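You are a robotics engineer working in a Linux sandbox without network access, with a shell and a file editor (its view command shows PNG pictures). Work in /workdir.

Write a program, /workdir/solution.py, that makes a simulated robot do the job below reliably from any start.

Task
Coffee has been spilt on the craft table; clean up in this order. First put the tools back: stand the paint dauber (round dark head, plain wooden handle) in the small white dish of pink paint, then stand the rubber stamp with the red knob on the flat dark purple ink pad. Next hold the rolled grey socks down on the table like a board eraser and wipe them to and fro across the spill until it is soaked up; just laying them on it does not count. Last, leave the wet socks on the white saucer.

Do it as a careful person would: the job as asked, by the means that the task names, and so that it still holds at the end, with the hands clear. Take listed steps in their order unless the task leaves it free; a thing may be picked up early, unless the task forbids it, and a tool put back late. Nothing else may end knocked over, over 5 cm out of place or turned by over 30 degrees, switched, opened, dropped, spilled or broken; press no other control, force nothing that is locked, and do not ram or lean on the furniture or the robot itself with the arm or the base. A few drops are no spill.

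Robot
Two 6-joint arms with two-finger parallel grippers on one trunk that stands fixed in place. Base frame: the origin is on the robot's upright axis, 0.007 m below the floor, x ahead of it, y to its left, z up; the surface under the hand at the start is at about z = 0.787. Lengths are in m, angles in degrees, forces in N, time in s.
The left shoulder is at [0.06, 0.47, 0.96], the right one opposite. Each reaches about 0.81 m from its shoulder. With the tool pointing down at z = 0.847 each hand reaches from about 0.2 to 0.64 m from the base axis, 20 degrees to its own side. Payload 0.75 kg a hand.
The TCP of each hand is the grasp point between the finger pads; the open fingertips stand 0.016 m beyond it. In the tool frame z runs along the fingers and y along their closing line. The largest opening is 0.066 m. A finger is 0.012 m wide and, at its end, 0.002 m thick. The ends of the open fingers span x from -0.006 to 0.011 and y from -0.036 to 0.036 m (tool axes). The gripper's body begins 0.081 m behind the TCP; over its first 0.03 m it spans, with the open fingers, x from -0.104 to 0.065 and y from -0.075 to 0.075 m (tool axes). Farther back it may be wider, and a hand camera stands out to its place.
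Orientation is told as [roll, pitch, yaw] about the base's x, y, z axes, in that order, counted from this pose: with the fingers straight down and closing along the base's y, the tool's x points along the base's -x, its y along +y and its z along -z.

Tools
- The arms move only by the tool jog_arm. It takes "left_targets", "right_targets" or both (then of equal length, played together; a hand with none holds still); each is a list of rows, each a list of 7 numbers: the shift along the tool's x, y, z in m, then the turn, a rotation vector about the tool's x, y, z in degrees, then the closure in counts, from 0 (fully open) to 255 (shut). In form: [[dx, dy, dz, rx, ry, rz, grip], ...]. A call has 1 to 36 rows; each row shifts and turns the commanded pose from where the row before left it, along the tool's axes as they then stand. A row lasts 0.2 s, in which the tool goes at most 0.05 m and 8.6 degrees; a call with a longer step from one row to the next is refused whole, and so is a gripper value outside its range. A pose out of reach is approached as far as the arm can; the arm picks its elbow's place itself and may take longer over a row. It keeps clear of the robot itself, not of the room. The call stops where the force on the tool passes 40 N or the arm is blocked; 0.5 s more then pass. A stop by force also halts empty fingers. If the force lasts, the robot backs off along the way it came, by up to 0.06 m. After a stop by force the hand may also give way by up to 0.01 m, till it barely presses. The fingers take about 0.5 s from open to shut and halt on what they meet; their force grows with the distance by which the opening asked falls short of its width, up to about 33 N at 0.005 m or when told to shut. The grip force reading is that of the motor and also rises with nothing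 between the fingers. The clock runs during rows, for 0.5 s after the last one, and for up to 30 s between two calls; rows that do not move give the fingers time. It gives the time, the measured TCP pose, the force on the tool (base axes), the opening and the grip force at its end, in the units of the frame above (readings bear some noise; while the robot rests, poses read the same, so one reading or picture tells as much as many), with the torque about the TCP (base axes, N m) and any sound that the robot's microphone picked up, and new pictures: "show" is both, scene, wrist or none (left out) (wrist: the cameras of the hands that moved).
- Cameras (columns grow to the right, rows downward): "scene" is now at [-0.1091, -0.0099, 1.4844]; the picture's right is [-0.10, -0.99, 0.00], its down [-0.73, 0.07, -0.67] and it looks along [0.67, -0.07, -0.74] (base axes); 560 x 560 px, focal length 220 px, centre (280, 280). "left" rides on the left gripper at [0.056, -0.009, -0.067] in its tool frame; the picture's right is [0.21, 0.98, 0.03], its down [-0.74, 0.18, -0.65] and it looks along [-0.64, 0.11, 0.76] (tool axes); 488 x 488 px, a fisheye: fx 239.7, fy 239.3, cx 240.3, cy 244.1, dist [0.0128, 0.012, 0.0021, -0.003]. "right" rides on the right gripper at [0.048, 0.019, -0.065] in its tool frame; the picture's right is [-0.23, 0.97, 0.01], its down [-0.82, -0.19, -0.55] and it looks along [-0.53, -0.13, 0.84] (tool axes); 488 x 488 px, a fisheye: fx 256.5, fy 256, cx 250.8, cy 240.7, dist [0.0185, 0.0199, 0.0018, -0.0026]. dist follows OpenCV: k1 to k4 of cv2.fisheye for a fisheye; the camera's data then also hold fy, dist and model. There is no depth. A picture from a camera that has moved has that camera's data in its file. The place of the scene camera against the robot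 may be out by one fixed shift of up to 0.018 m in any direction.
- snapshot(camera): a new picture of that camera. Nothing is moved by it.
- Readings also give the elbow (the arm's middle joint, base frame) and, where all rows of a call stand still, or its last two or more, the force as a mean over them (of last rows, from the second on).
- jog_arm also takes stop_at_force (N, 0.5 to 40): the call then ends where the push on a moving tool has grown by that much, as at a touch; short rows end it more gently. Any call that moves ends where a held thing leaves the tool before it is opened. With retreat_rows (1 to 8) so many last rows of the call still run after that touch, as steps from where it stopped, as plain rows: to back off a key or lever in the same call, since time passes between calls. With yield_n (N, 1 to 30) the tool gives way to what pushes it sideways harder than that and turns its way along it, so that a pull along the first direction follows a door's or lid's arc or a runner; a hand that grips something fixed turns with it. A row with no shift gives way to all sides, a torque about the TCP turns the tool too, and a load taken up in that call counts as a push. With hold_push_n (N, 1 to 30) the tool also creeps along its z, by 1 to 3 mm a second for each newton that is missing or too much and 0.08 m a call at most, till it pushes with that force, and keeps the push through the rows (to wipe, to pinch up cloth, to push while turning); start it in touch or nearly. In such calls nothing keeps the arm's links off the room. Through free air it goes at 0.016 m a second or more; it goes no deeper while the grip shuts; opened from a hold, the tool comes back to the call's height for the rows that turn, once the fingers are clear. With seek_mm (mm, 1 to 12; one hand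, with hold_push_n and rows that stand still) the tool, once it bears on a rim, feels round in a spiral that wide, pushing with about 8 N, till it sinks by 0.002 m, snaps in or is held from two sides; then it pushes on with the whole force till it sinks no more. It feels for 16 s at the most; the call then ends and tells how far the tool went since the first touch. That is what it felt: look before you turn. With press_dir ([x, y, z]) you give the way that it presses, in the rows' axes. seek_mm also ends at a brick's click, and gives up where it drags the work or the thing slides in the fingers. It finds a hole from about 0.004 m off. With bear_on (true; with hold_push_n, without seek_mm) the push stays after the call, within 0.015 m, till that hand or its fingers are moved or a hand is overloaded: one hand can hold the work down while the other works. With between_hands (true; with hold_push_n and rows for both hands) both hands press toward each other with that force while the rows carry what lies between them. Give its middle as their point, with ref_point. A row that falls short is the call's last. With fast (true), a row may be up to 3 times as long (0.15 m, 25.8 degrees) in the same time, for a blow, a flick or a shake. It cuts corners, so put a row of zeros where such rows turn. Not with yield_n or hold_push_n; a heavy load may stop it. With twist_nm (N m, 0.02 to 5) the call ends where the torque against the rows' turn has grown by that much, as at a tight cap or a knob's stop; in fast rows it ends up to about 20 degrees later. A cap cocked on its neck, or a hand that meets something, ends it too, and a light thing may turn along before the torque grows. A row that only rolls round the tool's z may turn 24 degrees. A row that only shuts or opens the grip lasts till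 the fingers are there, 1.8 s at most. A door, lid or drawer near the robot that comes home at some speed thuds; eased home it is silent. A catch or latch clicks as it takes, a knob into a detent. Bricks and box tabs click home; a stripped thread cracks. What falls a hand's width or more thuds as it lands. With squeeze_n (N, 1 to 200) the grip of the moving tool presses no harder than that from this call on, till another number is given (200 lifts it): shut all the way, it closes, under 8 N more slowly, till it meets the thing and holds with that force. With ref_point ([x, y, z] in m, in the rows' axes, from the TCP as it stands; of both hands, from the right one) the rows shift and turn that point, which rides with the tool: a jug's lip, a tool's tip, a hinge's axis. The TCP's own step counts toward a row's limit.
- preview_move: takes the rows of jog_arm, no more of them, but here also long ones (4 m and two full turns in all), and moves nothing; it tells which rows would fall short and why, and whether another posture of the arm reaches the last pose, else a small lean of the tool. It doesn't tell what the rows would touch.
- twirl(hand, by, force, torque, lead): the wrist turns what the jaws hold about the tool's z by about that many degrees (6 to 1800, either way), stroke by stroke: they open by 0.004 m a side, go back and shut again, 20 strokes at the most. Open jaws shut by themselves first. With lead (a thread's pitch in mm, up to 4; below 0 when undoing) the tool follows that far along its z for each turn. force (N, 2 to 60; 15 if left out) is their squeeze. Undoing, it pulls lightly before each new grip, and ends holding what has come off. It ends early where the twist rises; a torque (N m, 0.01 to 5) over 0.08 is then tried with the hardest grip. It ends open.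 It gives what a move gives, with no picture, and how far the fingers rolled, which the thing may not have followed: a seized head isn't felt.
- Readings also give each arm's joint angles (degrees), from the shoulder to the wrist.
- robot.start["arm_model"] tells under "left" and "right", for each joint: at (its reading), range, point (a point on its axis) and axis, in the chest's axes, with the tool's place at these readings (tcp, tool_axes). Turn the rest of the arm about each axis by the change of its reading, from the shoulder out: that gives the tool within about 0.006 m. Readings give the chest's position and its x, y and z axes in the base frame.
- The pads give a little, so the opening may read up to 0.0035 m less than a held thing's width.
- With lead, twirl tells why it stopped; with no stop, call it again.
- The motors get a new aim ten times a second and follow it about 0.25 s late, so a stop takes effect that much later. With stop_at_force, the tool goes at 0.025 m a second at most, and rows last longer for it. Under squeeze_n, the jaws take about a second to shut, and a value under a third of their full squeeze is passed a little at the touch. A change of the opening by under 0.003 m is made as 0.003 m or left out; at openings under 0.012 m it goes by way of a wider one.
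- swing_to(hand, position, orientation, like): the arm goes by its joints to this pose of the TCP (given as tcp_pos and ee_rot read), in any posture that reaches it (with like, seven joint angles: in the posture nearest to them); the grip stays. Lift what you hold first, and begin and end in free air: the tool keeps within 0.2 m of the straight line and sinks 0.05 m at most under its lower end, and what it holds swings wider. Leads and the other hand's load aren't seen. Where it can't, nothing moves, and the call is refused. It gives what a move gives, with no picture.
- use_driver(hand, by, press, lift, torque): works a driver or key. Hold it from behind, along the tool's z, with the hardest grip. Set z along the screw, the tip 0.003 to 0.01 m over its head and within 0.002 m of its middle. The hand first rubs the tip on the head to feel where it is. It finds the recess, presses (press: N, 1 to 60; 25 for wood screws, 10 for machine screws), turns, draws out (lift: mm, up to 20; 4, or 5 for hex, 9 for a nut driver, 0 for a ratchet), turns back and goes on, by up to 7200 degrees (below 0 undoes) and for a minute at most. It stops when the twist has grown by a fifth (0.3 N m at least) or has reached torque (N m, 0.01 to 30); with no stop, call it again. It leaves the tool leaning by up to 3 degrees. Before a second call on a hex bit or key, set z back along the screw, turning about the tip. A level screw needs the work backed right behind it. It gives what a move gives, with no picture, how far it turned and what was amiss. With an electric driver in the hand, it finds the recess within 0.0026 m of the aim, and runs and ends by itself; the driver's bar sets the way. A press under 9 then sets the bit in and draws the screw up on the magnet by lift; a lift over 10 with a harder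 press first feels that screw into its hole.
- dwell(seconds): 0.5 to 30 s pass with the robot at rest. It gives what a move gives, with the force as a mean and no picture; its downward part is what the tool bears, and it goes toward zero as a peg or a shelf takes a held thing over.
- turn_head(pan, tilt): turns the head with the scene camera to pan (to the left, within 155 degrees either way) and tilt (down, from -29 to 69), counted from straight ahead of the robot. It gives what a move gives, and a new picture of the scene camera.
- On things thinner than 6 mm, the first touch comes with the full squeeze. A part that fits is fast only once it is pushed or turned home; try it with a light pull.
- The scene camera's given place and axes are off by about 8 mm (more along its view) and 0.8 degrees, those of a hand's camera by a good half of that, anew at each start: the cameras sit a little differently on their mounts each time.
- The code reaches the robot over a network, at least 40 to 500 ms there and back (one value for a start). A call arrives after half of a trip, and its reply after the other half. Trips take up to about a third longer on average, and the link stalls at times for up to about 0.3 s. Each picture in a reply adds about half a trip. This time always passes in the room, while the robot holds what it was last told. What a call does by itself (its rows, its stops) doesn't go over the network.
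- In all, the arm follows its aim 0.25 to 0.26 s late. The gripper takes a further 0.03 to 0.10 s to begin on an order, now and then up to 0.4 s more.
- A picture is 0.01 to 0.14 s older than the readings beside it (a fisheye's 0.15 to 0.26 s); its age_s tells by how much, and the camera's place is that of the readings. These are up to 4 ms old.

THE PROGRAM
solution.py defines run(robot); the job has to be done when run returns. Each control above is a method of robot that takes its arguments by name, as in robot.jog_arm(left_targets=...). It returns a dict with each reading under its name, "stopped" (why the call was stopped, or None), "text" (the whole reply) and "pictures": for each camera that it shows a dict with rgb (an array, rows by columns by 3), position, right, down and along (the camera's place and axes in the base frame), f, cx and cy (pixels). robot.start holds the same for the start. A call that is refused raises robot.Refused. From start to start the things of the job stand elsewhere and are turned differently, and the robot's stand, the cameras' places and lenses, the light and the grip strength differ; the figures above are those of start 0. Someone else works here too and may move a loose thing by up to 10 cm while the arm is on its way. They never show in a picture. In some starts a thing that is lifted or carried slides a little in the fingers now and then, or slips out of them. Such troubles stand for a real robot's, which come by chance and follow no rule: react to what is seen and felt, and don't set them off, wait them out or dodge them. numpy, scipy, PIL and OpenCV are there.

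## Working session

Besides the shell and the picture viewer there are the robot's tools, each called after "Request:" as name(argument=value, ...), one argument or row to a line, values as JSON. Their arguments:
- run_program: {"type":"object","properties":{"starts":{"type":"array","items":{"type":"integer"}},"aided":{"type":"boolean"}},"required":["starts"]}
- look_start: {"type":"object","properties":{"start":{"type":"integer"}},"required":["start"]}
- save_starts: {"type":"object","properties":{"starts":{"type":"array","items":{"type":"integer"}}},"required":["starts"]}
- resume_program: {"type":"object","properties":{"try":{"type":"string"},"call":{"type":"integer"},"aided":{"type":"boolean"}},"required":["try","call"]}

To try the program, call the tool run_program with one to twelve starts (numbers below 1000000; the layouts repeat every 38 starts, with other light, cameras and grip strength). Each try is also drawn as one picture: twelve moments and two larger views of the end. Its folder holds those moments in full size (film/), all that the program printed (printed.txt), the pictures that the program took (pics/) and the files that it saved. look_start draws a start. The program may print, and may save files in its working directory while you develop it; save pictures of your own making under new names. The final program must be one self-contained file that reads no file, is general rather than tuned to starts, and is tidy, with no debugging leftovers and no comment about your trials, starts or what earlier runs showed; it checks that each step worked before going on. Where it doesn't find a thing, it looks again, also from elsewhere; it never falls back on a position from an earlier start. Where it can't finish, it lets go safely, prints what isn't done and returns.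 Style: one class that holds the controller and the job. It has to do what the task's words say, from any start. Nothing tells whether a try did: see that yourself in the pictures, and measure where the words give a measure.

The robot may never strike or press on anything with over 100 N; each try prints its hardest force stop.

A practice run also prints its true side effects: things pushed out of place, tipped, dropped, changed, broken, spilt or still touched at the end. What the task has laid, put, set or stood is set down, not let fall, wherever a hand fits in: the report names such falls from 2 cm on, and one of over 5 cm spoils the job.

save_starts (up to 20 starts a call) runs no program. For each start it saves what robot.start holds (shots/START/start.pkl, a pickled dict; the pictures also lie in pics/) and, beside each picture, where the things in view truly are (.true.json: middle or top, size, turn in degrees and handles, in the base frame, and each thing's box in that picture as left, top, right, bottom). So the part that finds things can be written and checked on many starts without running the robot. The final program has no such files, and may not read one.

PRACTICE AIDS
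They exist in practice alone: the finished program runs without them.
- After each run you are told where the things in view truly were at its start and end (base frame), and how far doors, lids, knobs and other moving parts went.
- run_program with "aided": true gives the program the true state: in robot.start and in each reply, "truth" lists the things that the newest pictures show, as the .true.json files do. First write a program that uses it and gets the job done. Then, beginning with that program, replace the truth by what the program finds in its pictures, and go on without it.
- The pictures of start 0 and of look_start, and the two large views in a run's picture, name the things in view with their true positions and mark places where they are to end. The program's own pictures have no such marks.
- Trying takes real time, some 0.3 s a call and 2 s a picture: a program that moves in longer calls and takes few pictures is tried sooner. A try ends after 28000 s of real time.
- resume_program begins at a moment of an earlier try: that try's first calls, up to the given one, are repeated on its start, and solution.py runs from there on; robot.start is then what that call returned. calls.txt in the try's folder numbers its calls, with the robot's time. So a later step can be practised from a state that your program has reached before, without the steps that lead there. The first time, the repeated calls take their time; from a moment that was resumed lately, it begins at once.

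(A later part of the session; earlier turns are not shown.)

Request:
run_program(
  starts=[20,21,22,23,24,25],
  aided=true,
)

```text
start 20: the program ran to its end; ended at 294 s after 136 calls; force stops 0; side effects: none; picture: runs/016_start20/film.png
truly, at the start (base frame, m): paint dauber middle [0.471, -0.104, 0.822], turned 66.0 degrees; dish of pink paint middle [0.47, 0.102, 0.792], turned -177.0 degrees; rubber stamp middle [0.554, -0.111, 0.815], turned 116.0 degrees; ink pad middle [0.491, 0.236, 0.787], turned 83.0 degrees; rolled socks middle [0.383, -0.18, 0.804], turned 46.0 degrees; saucer middle [0.349, 0.22, 0.789], turned 88.0 degrees; label maker q key middle [0.576, -0.304, 0.818], slid to -0.0 (shut 0.0, open 0.003); label maker power switch middle [0.606, -0.268, 0.821], slid to 0.0 (shut 0.0, open 0.014); label maker a key middle [0.572, -0.327, 0.818], slid to -0.0 (shut 0.0, open 0.003); label maker w key middle [0.591, -0.314, 0.818], slid to -0.0 (shut 0.0, open 0.003); label maker z key middle [0.569, -0.349, 0.818], slid to -0.0 (shut 0.0, open 0.003); label maker s key middle [0.587, -0.336, 0.818], slid to -0.0 (shut 0.0, open 0.003); label maker e key middle [0.606, -0.324, 0.818], slid to -0.0 (shut 0.0, open 0.003); label maker x key middle [0.584, -0.359, 0.818], slid to -0.0 (shut 0.0, open 0.003); label maker d key middle [0.603, -0.346, 0.818], slid to -0.0 (shut 0.0, open 0.003); label maker r key middle [0.621, -0.333, 0.818], slid to -0.0 (shut 0.0, open 0.003)
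truly, at the end (base frame, m): paint dauber middle [0.467, 0.101, 0.827], turned 119.0 degrees; dish of pink paint middle [0.47, 0.102, 0.792], turned -177.0 degrees; rubber stamp middle [0.495, 0.235, 0.831], turned 173.0 degrees; ink pad middle [0.491, 0.235, 0.787], turned 83.0 degrees; rolled socks middle [0.346, 0.221, 0.816], turned -131.0 degrees; saucer middle [0.349, 0.22, 0.789], turned 87.0 degrees; plywood door sign middle [0.352, 0.673, 0.785], turned -84.0 degrees; badge blank with its print middle [0.545, 0.43, 0.782], turned 111.0 degrees; label maker clear button middle [0.584, -0.387, 0.818], slid to -0.0 (shut 0.0, open 0.003); yarn ball middle [0.594, -0.536, 0.814], turned 41.0 degrees; badge blank with its print middle [0.566, 0.554, 0.782], turned 177.0 degrees; coaster with a transfer middle [0.516, 0.649, 0.781], turned -81.0 degrees; label maker v key middle [0.614, -0.378, 0.818], slid to -0.0 (shut 0.0, open 0.003); label maker b key middle [0.629, -0.388, 0.818], slid to -0.0 (shut 0.0, open 0.003); gift card middle [0.495, -0.7, 0.78], turned -86.0 degrees; label maker g key middle [0.633, -0.365, 0.818], slid to -0.0 (shut 0.0, open 0.003)
truly, parts that move: label maker q key slides from 0 (shut) to 3 (open) mm: -0 at the start, -0 to -0 on the way, -0 at the end; label maker power switch slides from 0 (shut) to 14 (open) mm: 0 at the start, 0 to 0 on the way, 0 at the end; label maker a key slides from 0 (shut) to 3 (open) mm: -0 at the start, -0 to -0 on the way, -0 at the end; label maker w key slides from 0 (shut) to 3 (open) mm: -0 at the start, -0 to -0 on the way, -0 at the end; label maker z key slides from 0 (shut) to 3 (open) mm: -0 at the start, -0 to -0 on the way, -0 at the end; label maker s key slides from 0 (shut) to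 3 (open) mm: -0 at the start, -0 to -0 on the way, -0 at the end; label maker e key slides from 0 (shut) to 3 (open) mm: -0 at the start, -0 to -0 on the way, -0 at the end; label maker x key slides from 0 (shut) to 3 (open) mm: -0 at the start, -0 to -0 on the way, -0 at the end
Done.

start 21: the program ran to its end; ended at 259 s after 111 calls; force stops 0; side effects: none; picture: runs/016_start21/film.png
truly, at the start (base frame, m): paint dauber middle [0.606, -0.1, 0.825], turned 14.0 degrees; dish of pink paint middle [0.565, 0.064, 0.795], turned 33.0 degrees; rubber stamp middle [0.503, -0.089, 0.819], turned -87.0 degrees; ink pad middle [0.484, 0.151, 0.791], turned 82.0 degrees; rolled socks middle [0.442, -0.446, 0.808], turned -155.0 degrees; saucer middle [0.334, 0.189, 0.793], turned 104.0 degrees; ticket in a laminating pouch middle [0.563, 0.206, 0.783], turned -176.0 degrees; badge blank with its print middle [0.552, 0.34, 0.785], turned 151.0 degrees; label maker clear button middle [0.552, -0.318, 0.822], slid to -0.0 (shut 0.0, open 0.003); label maker power switch middle [0.639, -0.234, 0.825], slid to 0.0 (shut 0.0, open 0.014); badge blank with its print middle [0.519, 0.43, 0.785], turned 172.0 degrees
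truly, at the end (base frame, m): paint dauber middle [0.566, 0.064, 0.83], turned 80.0 degrees; dish of pink paint middle [0.565, 0.064, 0.795], turned 33.0 degrees; rubber stamp middle [0.485, 0.155, 0.835], turned -12.0 degrees; ink pad middle [0.484, 0.151, 0.791], turned 82.0 degrees; rolled socks middle [0.335, 0.191, 0.82], turned 47.0 degrees; saucer middle [0.334, 0.189, 0.793], turned 104.0 degrees; plywood door sign middle [0.348, 0.621, 0.789], turned -86.0 degrees; badge blank with its print middle [0.519, 0.43, 0.785], turned 172.0 degrees; coaster with a transfer middle [0.51, 0.593, 0.785], turned -83.0 degrees; label maker print button middle [0.582, -0.392, 0.822], slid to -0.0 (shut 0.0, open 0.003); label maker m key middle [0.602, -0.379, 0.822], slid to -0.0 (shut 0.0, open 0.003); badge blank with its print middle [0.585, 0.484, 0.785], turned -165.0 degrees; badge blank with its print middle [0.552, 0.34, 0.785], turned 151.0 degrees; label maker k key middle [0.625, -0.379, 0.822], slid to -0.0 (shut 0.0, open 0.003); label maker l key middle [0.632, -0.396, 0.822], slid to -0.0 (shut 0.0, open 0.003); coaster with a transfer middle [0.503, 0.698, 0.785], turned -90.0 degrees
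truly, parts that move: label maker clear button slides from 0 (shut) to 3 (open) mm: -0 at the start, -0 to -0 on the way, -0 at the end; label maker power switch slides from 0 (shut) to 14 (open) mm: 0 at the start, 0 to 0 on the way, 0 at the end; label maker print button slides from 0 (shut) to 3 (open) mm: -0 at the start, -0 to -0 on the way, -0 at the end; label maker q key slides from 0 (shut) to 3 (open) mm: -0 at the start, -0 to -0 on the way, -0 at the end; label maker a key slides from 0 (shut) to 3 (open) mm: -0 at the start, -0 to -0 on the way, -0 at the end; label maker w key slides from 0 (shut) to 3 (open) mm: -0 at the start, -0 to -0 on the way, -0 at the end; label maker z key slides from 0 (shut) to 3 (open) mm: -0 at the start, -0 to -0 on the way, -0 at the end; label maker s key slides from 0 (shut) to 3 (open) mm: -0 at the start, -0 to -0 on the way, -0 at the end
Done.

start 22: the program ran to its end; ended at 245 s after 112 calls; force stops 0; side effects: none; picture: runs/016_start22/film.png
truly, at the start (base frame, m): paint dauber middle [0.583, -0.132, 0.815], turned -102.0 degrees; dish of pink paint middle [0.583, 0.017, 0.785], turned 3.0 degrees; rubber stamp middle [0.511, -0.179, 0.809], turned 82.0 degrees; ink pad middle [0.401, 0.215, 0.78], turned 159.0 degrees; rolled socks middle [0.342, -0.406, 0.798], turned 65.0 degrees; saucer middle [0.34, 0.063, 0.783], turned 87.0 degrees; label maker q key middle [0.538, -0.342, 0.811], slid to -0.0 (shut 0.0, open 0.003); label maker a key middle [0.524, -0.36, 0.811], slid to -0.0 (shut 0.0, open 0.003); label maker w key middle [0.547, -0.358, 0.811], slid to -0.0 (shut 0.0, open 0.003); label maker s key middle [0.533, -0.376, 0.811], slid to -0.0 (shut 0.0,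 open 0.003); label maker power switch middle [0.582, -0.325, 0.815], slid to 0.0 (shut 0.0, open 0.014); label maker e key middle [0.556, -0.374, 0.811], slid to -0.0 (shut 0.0, open 0.003); label maker r key middle [0.564, -0.389, 0.811], slid to -0.0 (shut 0.0, open 0.003); label maker t key middle [0.573, -0.405, 0.811], slid to -0.0 (shut 0.0, open 0.003); ticket in a laminating pouch middle [0.572, 0.173, 0.773], turned -178.0 degrees; label maker middle [0.618, -0.434, 0.79], turned -61.0 degrees
truly, at the end (base frame, m): paint dauber middle [0.582, 0.016, 0.82], turned -153.0 degrees; dish of pink paint middle [0.583, 0.017, 0.785], turned 3.0 degrees; rubber stamp middle [0.408, 0.214, 0.824], turned 123.0 degrees; ink pad middle [0.4, 0.216, 0.78], turned 159.0 degrees; rolled socks middle [0.341, 0.072, 0.808], turned 152.0 degrees; saucer middle [0.339, 0.067, 0.783], turned 80.0 degrees; plywood door sign middle [0.375, 0.598, 0.779], turned -88.0 degrees; label maker clear button middle [0.505, -0.419, 0.811], slid to -0.0 (shut 0.0, open 0.003); label maker x key middle [0.519, -0.394, 0.811], slid to -0.0 (shut 0.0, open 0.003); label maker c key middle [0.527, -0.41, 0.811], slid to -0.0 (shut 0.0, open 0.003); label maker v key middle [0.536, -0.425, 0.811], slid to -0.0 (shut 0.0, open 0.003); label maker print button middle [0.543, -0.489, 0.811], slid to -0.0 (shut 0.0, open 0.003); label maker b key middle [0.545, -0.441, 0.811], slid to -0.0 (shut 0.0, open 0.003); label maker s key middle [0.533, -0.376, 0.811], slid to -0.0 (shut 0.0, open 0.003); label maker n key middle [0.553, -0.457, 0.811], slid to -0.0 (shut 0.0, open 0.003); label maker d key middle [0.542, -0.392, 0.811], slid to -0.0 (shut 0.0, open 0.003)
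truly, parts that move: label maker q key slides from 0 (shut) to 3 (open) mm: -0 at the start, -0 to -0 on the way, -0 at the end; label maker a key slides from 0 (shut) to 3 (open) mm: -0 at the start, -0 to -0 on the way, -0 at the end; label maker w key slides from 0 (shut) to 3 (open) mm: -0 at the start, -0 to -0 on the way, -0 at the end; label maker s key slides from 0 (shut) to 3 (open) mm: -0 at the start, -0 to -0 on the way, -0 at the end; label maker power switch slides from 0 (shut) to 14 (open) mm: 0 at the start, 0 to 0 on the way, 0 at the end; label maker e key slides from 0 (shut) to 3 (open) mm: -0 at the start, -0 to -0 on the way, -0 at the end; label maker r key slides from 0 (shut) to 3 (open) mm: -0 at the start, -0 to -0 on the way, -0 at the end; label maker t key slides from 0 (shut) to 3 (open) mm: -0 at the start, -0 to -0 on the way, -0 at the end
Done.

start 23: the program ran to its end; ended at 182 s after 76 calls; force stops 0; side effects: none; picture: runs/016_start23/film.png
truly, at the start (base frame, m): paint dauber middle [0.412, -0.234, 0.814], turned 153.0 degrees; dish of pink paint middle [0.488, -0.042, 0.784], turned -116.0 degrees; rubber stamp middle [0.511, -0.153, 0.808], turned -14.0 degrees; ink pad middle [0.474, 0.068, 0.78], turned 90.0 degrees; rolled socks middle [0.405, -0.34, 0.797], turned 81.0 degrees; saucer middle [0.329, 0.096, 0.781], turned 81.0 degrees; label maker print button middle [0.474, -0.409, 0.81], slid to -0.0 (shut 0.0, open 0.003); label maker clear button middle [0.507, -0.337, 0.81], slid to -0.0 (shut 0.0, open 0.003); label maker n key middle [0.505, -0.398, 0.81], slid to -0.0 (shut 0.0, open 0.003); label maker b key middle [0.513, -0.382, 0.81], slid to -0.0 (shut 0.0, open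 0.003); label maker m key middle [0.498, -0.415, 0.81], slid to -0.0 (shut 0.0, open 0.003); label maker v key middle [0.52, -0.366, 0.81], slid to -0.0 (shut 0.0, open 0.003); label maker c key middle [0.528, -0.349, 0.81], slid to -0.0 (shut 0.0, open 0.003); label maker x key middle [0.535, -0.333, 0.81], slid to -0.0 (shut 0.0, open 0.003); label maker h key middle [0.528, -0.399, 0.81], slid to -0.0 (shut 0.0, open 0.003); label maker j key middle [0.52, -0.415, 0.81], slid to -0.0 (shut 0.0, open 0.003)
truly, at the end (base frame, m): paint dauber middle [0.486, -0.042, 0.819], turned 157.0 degrees; dish of pink paint middle [0.488, -0.042, 0.784], turned -116.0 degrees; rubber stamp middle [0.477, 0.068, 0.823], turned -14.0 degrees; ink pad middle [0.474, 0.068, 0.78], turned 90.0 degrees; rolled socks middle [0.332, 0.105, 0.807], turned 155.0 degrees; saucer middle [0.329, 0.098, 0.781], turned 81.0 degrees; label maker print button middle [0.474, -0.409, 0.81], slid to -0.0 (shut 0.0, open 0.003); plywood door sign middle [0.391, 0.558, 0.778], turned -93.0 degrees; label maker l key middle [0.505, -0.448, 0.81], slid to -0.0 (shut 0.0, open 0.003); label maker m key middle [0.498, -0.415, 0.81], slid to -0.0 (shut 0.0, open 0.003); label maker k key middle [0.513, -0.432, 0.81], slid to -0.0 (shut 0.0, open 0.003); label maker n key middle [0.505, -0.398, 0.81], slid to -0.0 (shut 0.0, open 0.003); label maker p key middle [0.521, -0.465, 0.81], slid to -0.0 (shut 0.0, open 0.003); label maker j key middle [0.52, -0.415, 0.81], slid to -0.0 (shut 0.0, open 0.003); label maker o key middle [0.528, -0.449, 0.81], slid to -0.0 (shut 0.0, open 0.003); label maker b key middle [0.513, -0.382, 0.81], slid to -0.0 (shut 0.0, open 0.003)
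truly, parts that move: label maker print button slides from 0 (shut) to 3 (open) mm: -0 at the start, -0 to -0 on the way, -0 at the end; label maker clear button slides from 0 (shut) to 3 (open) mm: -0 at the start, -0 to -0 on the way, -0 at the end; label maker n key slides from 0 (shut) to 3 (open) mm: -0 at the start, -0 to -0 on the way, -0 at the end; label maker b key slides from 0 (shut) to 3 (open) mm: -0 at the start, -0 to -0 on the way, -0 at the end; label maker m key slides from 0 (shut) to 3 (open) mm: -0 at the start, -0 to -0 on the way, -0 at the end; label maker v key slides from 0 (shut) to 3 (open) mm: -0 at the start, -0 to -0 on the way, -0 at the end; label maker c key slides from 0 (shut) to 3 (open) mm: -0 at the start, -0 to -0 on the way, -0 at the end; label maker x key slides from 0 (shut) to 3 (open) mm: -0 at the start, -0 to -0 on the way, -0 at the end
Done.

start 24: the program ran to its end; ended at 254 s after 114 calls; force stops 0; side effects: none; picture: runs/016_start24/film.png
truly, at the start (base frame, m): paint dauber middle [0.498, -0.209, 0.819], turned -1.0 degrees; dish of pink paint middle [0.53, -0.025, 0.789], turned 93.0 degrees; rubber stamp middle [0.566, -0.151, 0.812], turned -164.0 degrees; ink pad middle [0.439, 0.152, 0.784], turned 79.0 degrees; rolled socks middle [0.292, -0.238, 0.801], turned 168.0 degrees; saucer middle [0.313, 0.192, 0.786], turned 165.0 degrees; label maker a key middle [0.496, -0.32, 0.815], slid to -0.0 (shut 0.0, open 0.003); label maker z key middle [0.481, -0.338, 0.815], slid to -0.0 (shut 0.0, open 0.003); label maker q key middle [0.51, -0.303, 0.815], slid to -0.0 (shut 0.0, open 0.003); label maker s key middle [0.504, -0.336, 0.815], slid to -0.0 (shut 0.0, open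 0.003); label maker w key middle [0.518, -0.319, 0.815], slid to -0.0 (shut 0.0, open 0.003); label maker x key middle [0.489, -0.354, 0.815], slid to -0.0 (shut 0.0, open 0.003); label maker clear button middle [0.475, -0.378, 0.815], slid to -0.0 (shut 0.0, open 0.003); label maker power switch middle [0.555, -0.287, 0.818], slid to 0.0 (shut 0.0, open 0.014); label maker e key middle [0.527, -0.335, 0.815], slid to -0.0 (shut 0.0, open 0.003); label maker d key middle [0.512, -0.352, 0.815], slid to -0.0 (shut 0.0, open 0.003)
truly, at the end (base frame, m): paint dauber middle [0.526, -0.024, 0.824], turned 25.0 degrees; dish of pink paint middle [0.53, -0.025, 0.789], turned 93.0 degrees; rubber stamp middle [0.439, 0.151, 0.827], turned -110.0 degrees; ink pad middle [0.439, 0.152, 0.784], turned 79.0 degrees; rolled socks middle [0.313, 0.195, 0.813], turned -136.0 degrees; saucer middle [0.313, 0.193, 0.786], turned 165.0 degrees; label maker print button middle [0.511, -0.449, 0.815], slid to -0.0 (shut 0.0, open 0.003); plywood door sign middle [0.356, 0.63, 0.782], turned -89.0 degrees; label maker b key middle [0.514, -0.402, 0.815], slid to -0.0 (shut 0.0, open 0.003); label maker n key middle [0.522, -0.418, 0.815], slid to -0.0 (shut 0.0, open 0.003); label maker m key middle [0.53, -0.434, 0.815], slid to -0.0 (shut 0.0, open 0.003); label maker h key middle [0.536, -0.4, 0.815], slid to -0.0 (shut 0.0, open 0.003); label maker j key middle [0.545, -0.416, 0.815], slid to -0.0 (shut 0.0, open 0.003); label maker k key middle [0.553, -0.433, 0.815], slid to -0.0 (shut 0.0, open 0.003); badge blank with its print middle [0.523, 0.493, 0.779], turned -179.0 degrees; label maker l key middle [0.561, -0.449, 0.815], slid to -0.0 (shut 0.0, open 0.003)
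truly, parts that move: label maker a key slides from 0 (shut) to 3 (open) mm: -0 at the start, -0 to -0 on the way, -0 at the end; label maker z key slides from 0 (shut) to 3 (open) mm: -0 at the start, -0 to -0 on the way, -0 at the end; label maker q key slides from 0 (shut) to 3 (open) mm: -0 at the start, -0 to -0 on the way, -0 at the end; label maker s key slides from 0 (shut) to 3 (open) mm: -0 at the start, -0 to -0 on the way, -0 at the end; label maker w key slides from 0 (shut) to 3 (open) mm: -0 at the start, -0 to -0 on the way, -0 at the end; label maker x key slides from 0 (shut) to 3 (open) mm: -0 at the start, -0 to -0 on the way, -0 at the end; label maker clear button slides from 0 (shut) to 3 (open) mm: -0 at the start, -0 to -0 on the way, -0 at the end; label maker power switch slides from 0 (shut) to 14 (open) mm: 0 at the start, 0 to 0 on the way, 0 at the end
Done.

start 25: the program ran to its end; ended at 260 s after 100 calls; force stops 0; side effects: none; picture: runs/016_start25/film.png
truly, at the start (base frame, m): paint dauber middle [0.446, -0.008, 0.813], turned -89.0 degrees; dish of pink paint middle [0.547, -0.002, 0.783], turned -27.0 degrees; rubber stamp middle [0.506, -0.168, 0.807], turned -115.0 degrees; ink pad middle [0.454, 0.136, 0.779], turned 80.0 degrees; rolled socks middle [0.376, -0.206, 0.796], turned -38.0 degrees; saucer middle [0.302, 0.18, 0.78], turned 82.0 degrees; ticket in a laminating pouch middle [0.528, 0.195, 0.771], turned -179.0 degrees; label maker clear button middle [0.519, -0.312, 0.809], slid to -0.0 (shut 0.0, open 0.003); label maker v key middle [0.526, -0.343, 0.809], slid to -0.0 (shut 0.0, open 0.003); label maker c key middle [0.537, -0.328, 0.809], slid to -0.0 (shut 0.0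, open 0.003); label maker b key middle [0.516, -0.357, 0.809], slid to -0.0 (shut 0.0, open 0.003); label maker x key middle [0.547, -0.313, 0.809], slid to -0.0 (shut 0.0, open 0.003); label maker z key middle [0.557, -0.299, 0.809], slid to -0.0 (shut 0.0, open 0.003); label maker f key middle [0.549, -0.347, 0.809], slid to -0.0 (shut 0.0, open 0.003); label maker g key middle [0.538, -0.362, 0.809], slid to -0.0 (shut 0.0, open 0.003); label maker d key middle [0.559, -0.333, 0.809], slid to -0.0 (shut 0.0, open 0.003)
truly, at the end (base frame, m): paint dauber middle [0.544, -0.007, 0.819], turned -95.0 degrees; dish of pink paint middle [0.547, -0.002, 0.783], turned -27.0 degrees; rubber stamp middle [0.455, 0.139, 0.822], turned -33.0 degrees; ink pad middle [0.454, 0.136, 0.779], turned 80.0 degrees; rolled socks middle [0.298, 0.18, 0.807], turned 43.0 degrees; saucer middle [0.302, 0.18, 0.78], turned 82.0 degrees; label maker print button middle [0.473, -0.377, 0.809], slid to -0.0 (shut 0.0, open 0.003); label maker l key middle [0.497, -0.421, 0.809], slid to -0.0 (shut 0.0, open 0.003); label maker p key middle [0.509, -0.44, 0.809], slid to -0.0 (shut 0.0, open 0.003); label maker m key middle [0.495, -0.387, 0.809], slid to -0.0 (shut 0.0, open 0.003); label maker k key middle [0.507, -0.406, 0.809], slid to -0.0 (shut 0.0, open 0.003); label maker o key middle [0.519, -0.426, 0.809], slid to -0.0 (shut 0.0, open 0.003); plywood door sign middle [0.333, 0.621, 0.777], turned -89.0 degrees; label maker n key middle [0.506, -0.372, 0.809], slid to -0.0 (shut 0.0, open 0.003); label maker j key middle [0.518, -0.392, 0.809], slid to -0.0 (shut 0.0, open 0.003); label maker i key middle [0.529, -0.411, 0.809], slid to -0.0 (shut 0.0, open 0.003)
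truly, parts that move: label maker clear button slides from 0 (shut) to 3 (open) mm: -0 at the start, -0 to -0 on the way, -0 at the end; label maker v key slides from 0 (shut) to 3 (open) mm: -0 at the start, -0 to -0 on the way, -0 at the end; label maker c key slides from 0 (shut) to 3 (open) mm: -0 at the start, -0 to -0 on the way, -0 at the end; label maker b key slides from 0 (shut) to 3 (open) mm: -0 at the start, -0 to -0 on the way, -0 at the end; label maker x key slides from 0 (shut) to 3 (open) mm: -0 at the start, -0 to -0 on the way, -0 at the end; label maker z key slides from 0 (shut) to 3 (open) mm: -0 at the start, -0 to -0 on the way, -0 at the end; label maker f key slides from 0 (shut) to 3 (open) mm: -0 at the start, -0 to -0 on the way, -0 at the end; label maker g key slides from 0 (shut) to 3 (open) mm: -0 at the start, -0 to -0 on the way, -0 at the end
Done.
```

```bash
cd /workdir && ls && cat build.sh && python summ.py 016 2>&1 | tail -60
```

```text
base.py
build.sh
colstat.py
debug_tail.py
dev.py
dump.py
e1.py
e2.py
ed.py
exp1.py
exp2.py
exp3.py
fing.py
jumps.py
meas.py
mont.py
motion.py
pics
runs
shots
solution.py
src
src_v1
src_v2
start0
summ.py
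t1.py
t10.py
t11.py
t12.py
t13.py
t14.py
t15.py
t16.py
t17.py
t18.py
t19.py
t2.py
t20.py
t21.py
t22.py
t23.py
t24.py
t25.py
t26.py
t27.py
t3.py
t4.py
t5.py
t6.py
t7.py
t8.py
t9.py
tr.py
v
#!/bin/bash
# ./build.sh [extra files appended]
cd /workdir && cat src/[a-z]_*.py "$@" > solution.py && python3 -c "import ast;ast.parse(open('solution.py').read())" && wc -l solution.py
016_start20 t293.6 picks da st st so so wet [19, 3, 3, 3] Fmax 37 lowhand {} lowscene {} gone [] off [3, 4, 3] pushed {}
016_start21 t259.0 picks da da st so so wet [0, 0, 0] Fmax 27 lowhand {} lowscene {} gone [] off [1, 4, 2] pushed {}
016_start22 t245.2 picks da st st so wet [2, 0, 0] Fmax 29 lowhand {} lowscene {} gone [] off [1, 8, 5] pushed {'saucer': 4}
016_start23 t181.7 picks da st so wet [0, 0] Fmax 33 lowhand {} lowscene {} gone [] off [2, 3, 7] pushed {}
016_start24 t253.7 picks da st st so so wet [0, 0, 0] Fmax 24 lowhand {} lowscene {} gone [] off [4, 1, 2] pushed {}
016_start25 t259.0 picks da st so so wet [0, 0, 0] Fmax 35 lowhand {} lowscene {} gone [] off [5, 3, 4] pushed {}
```

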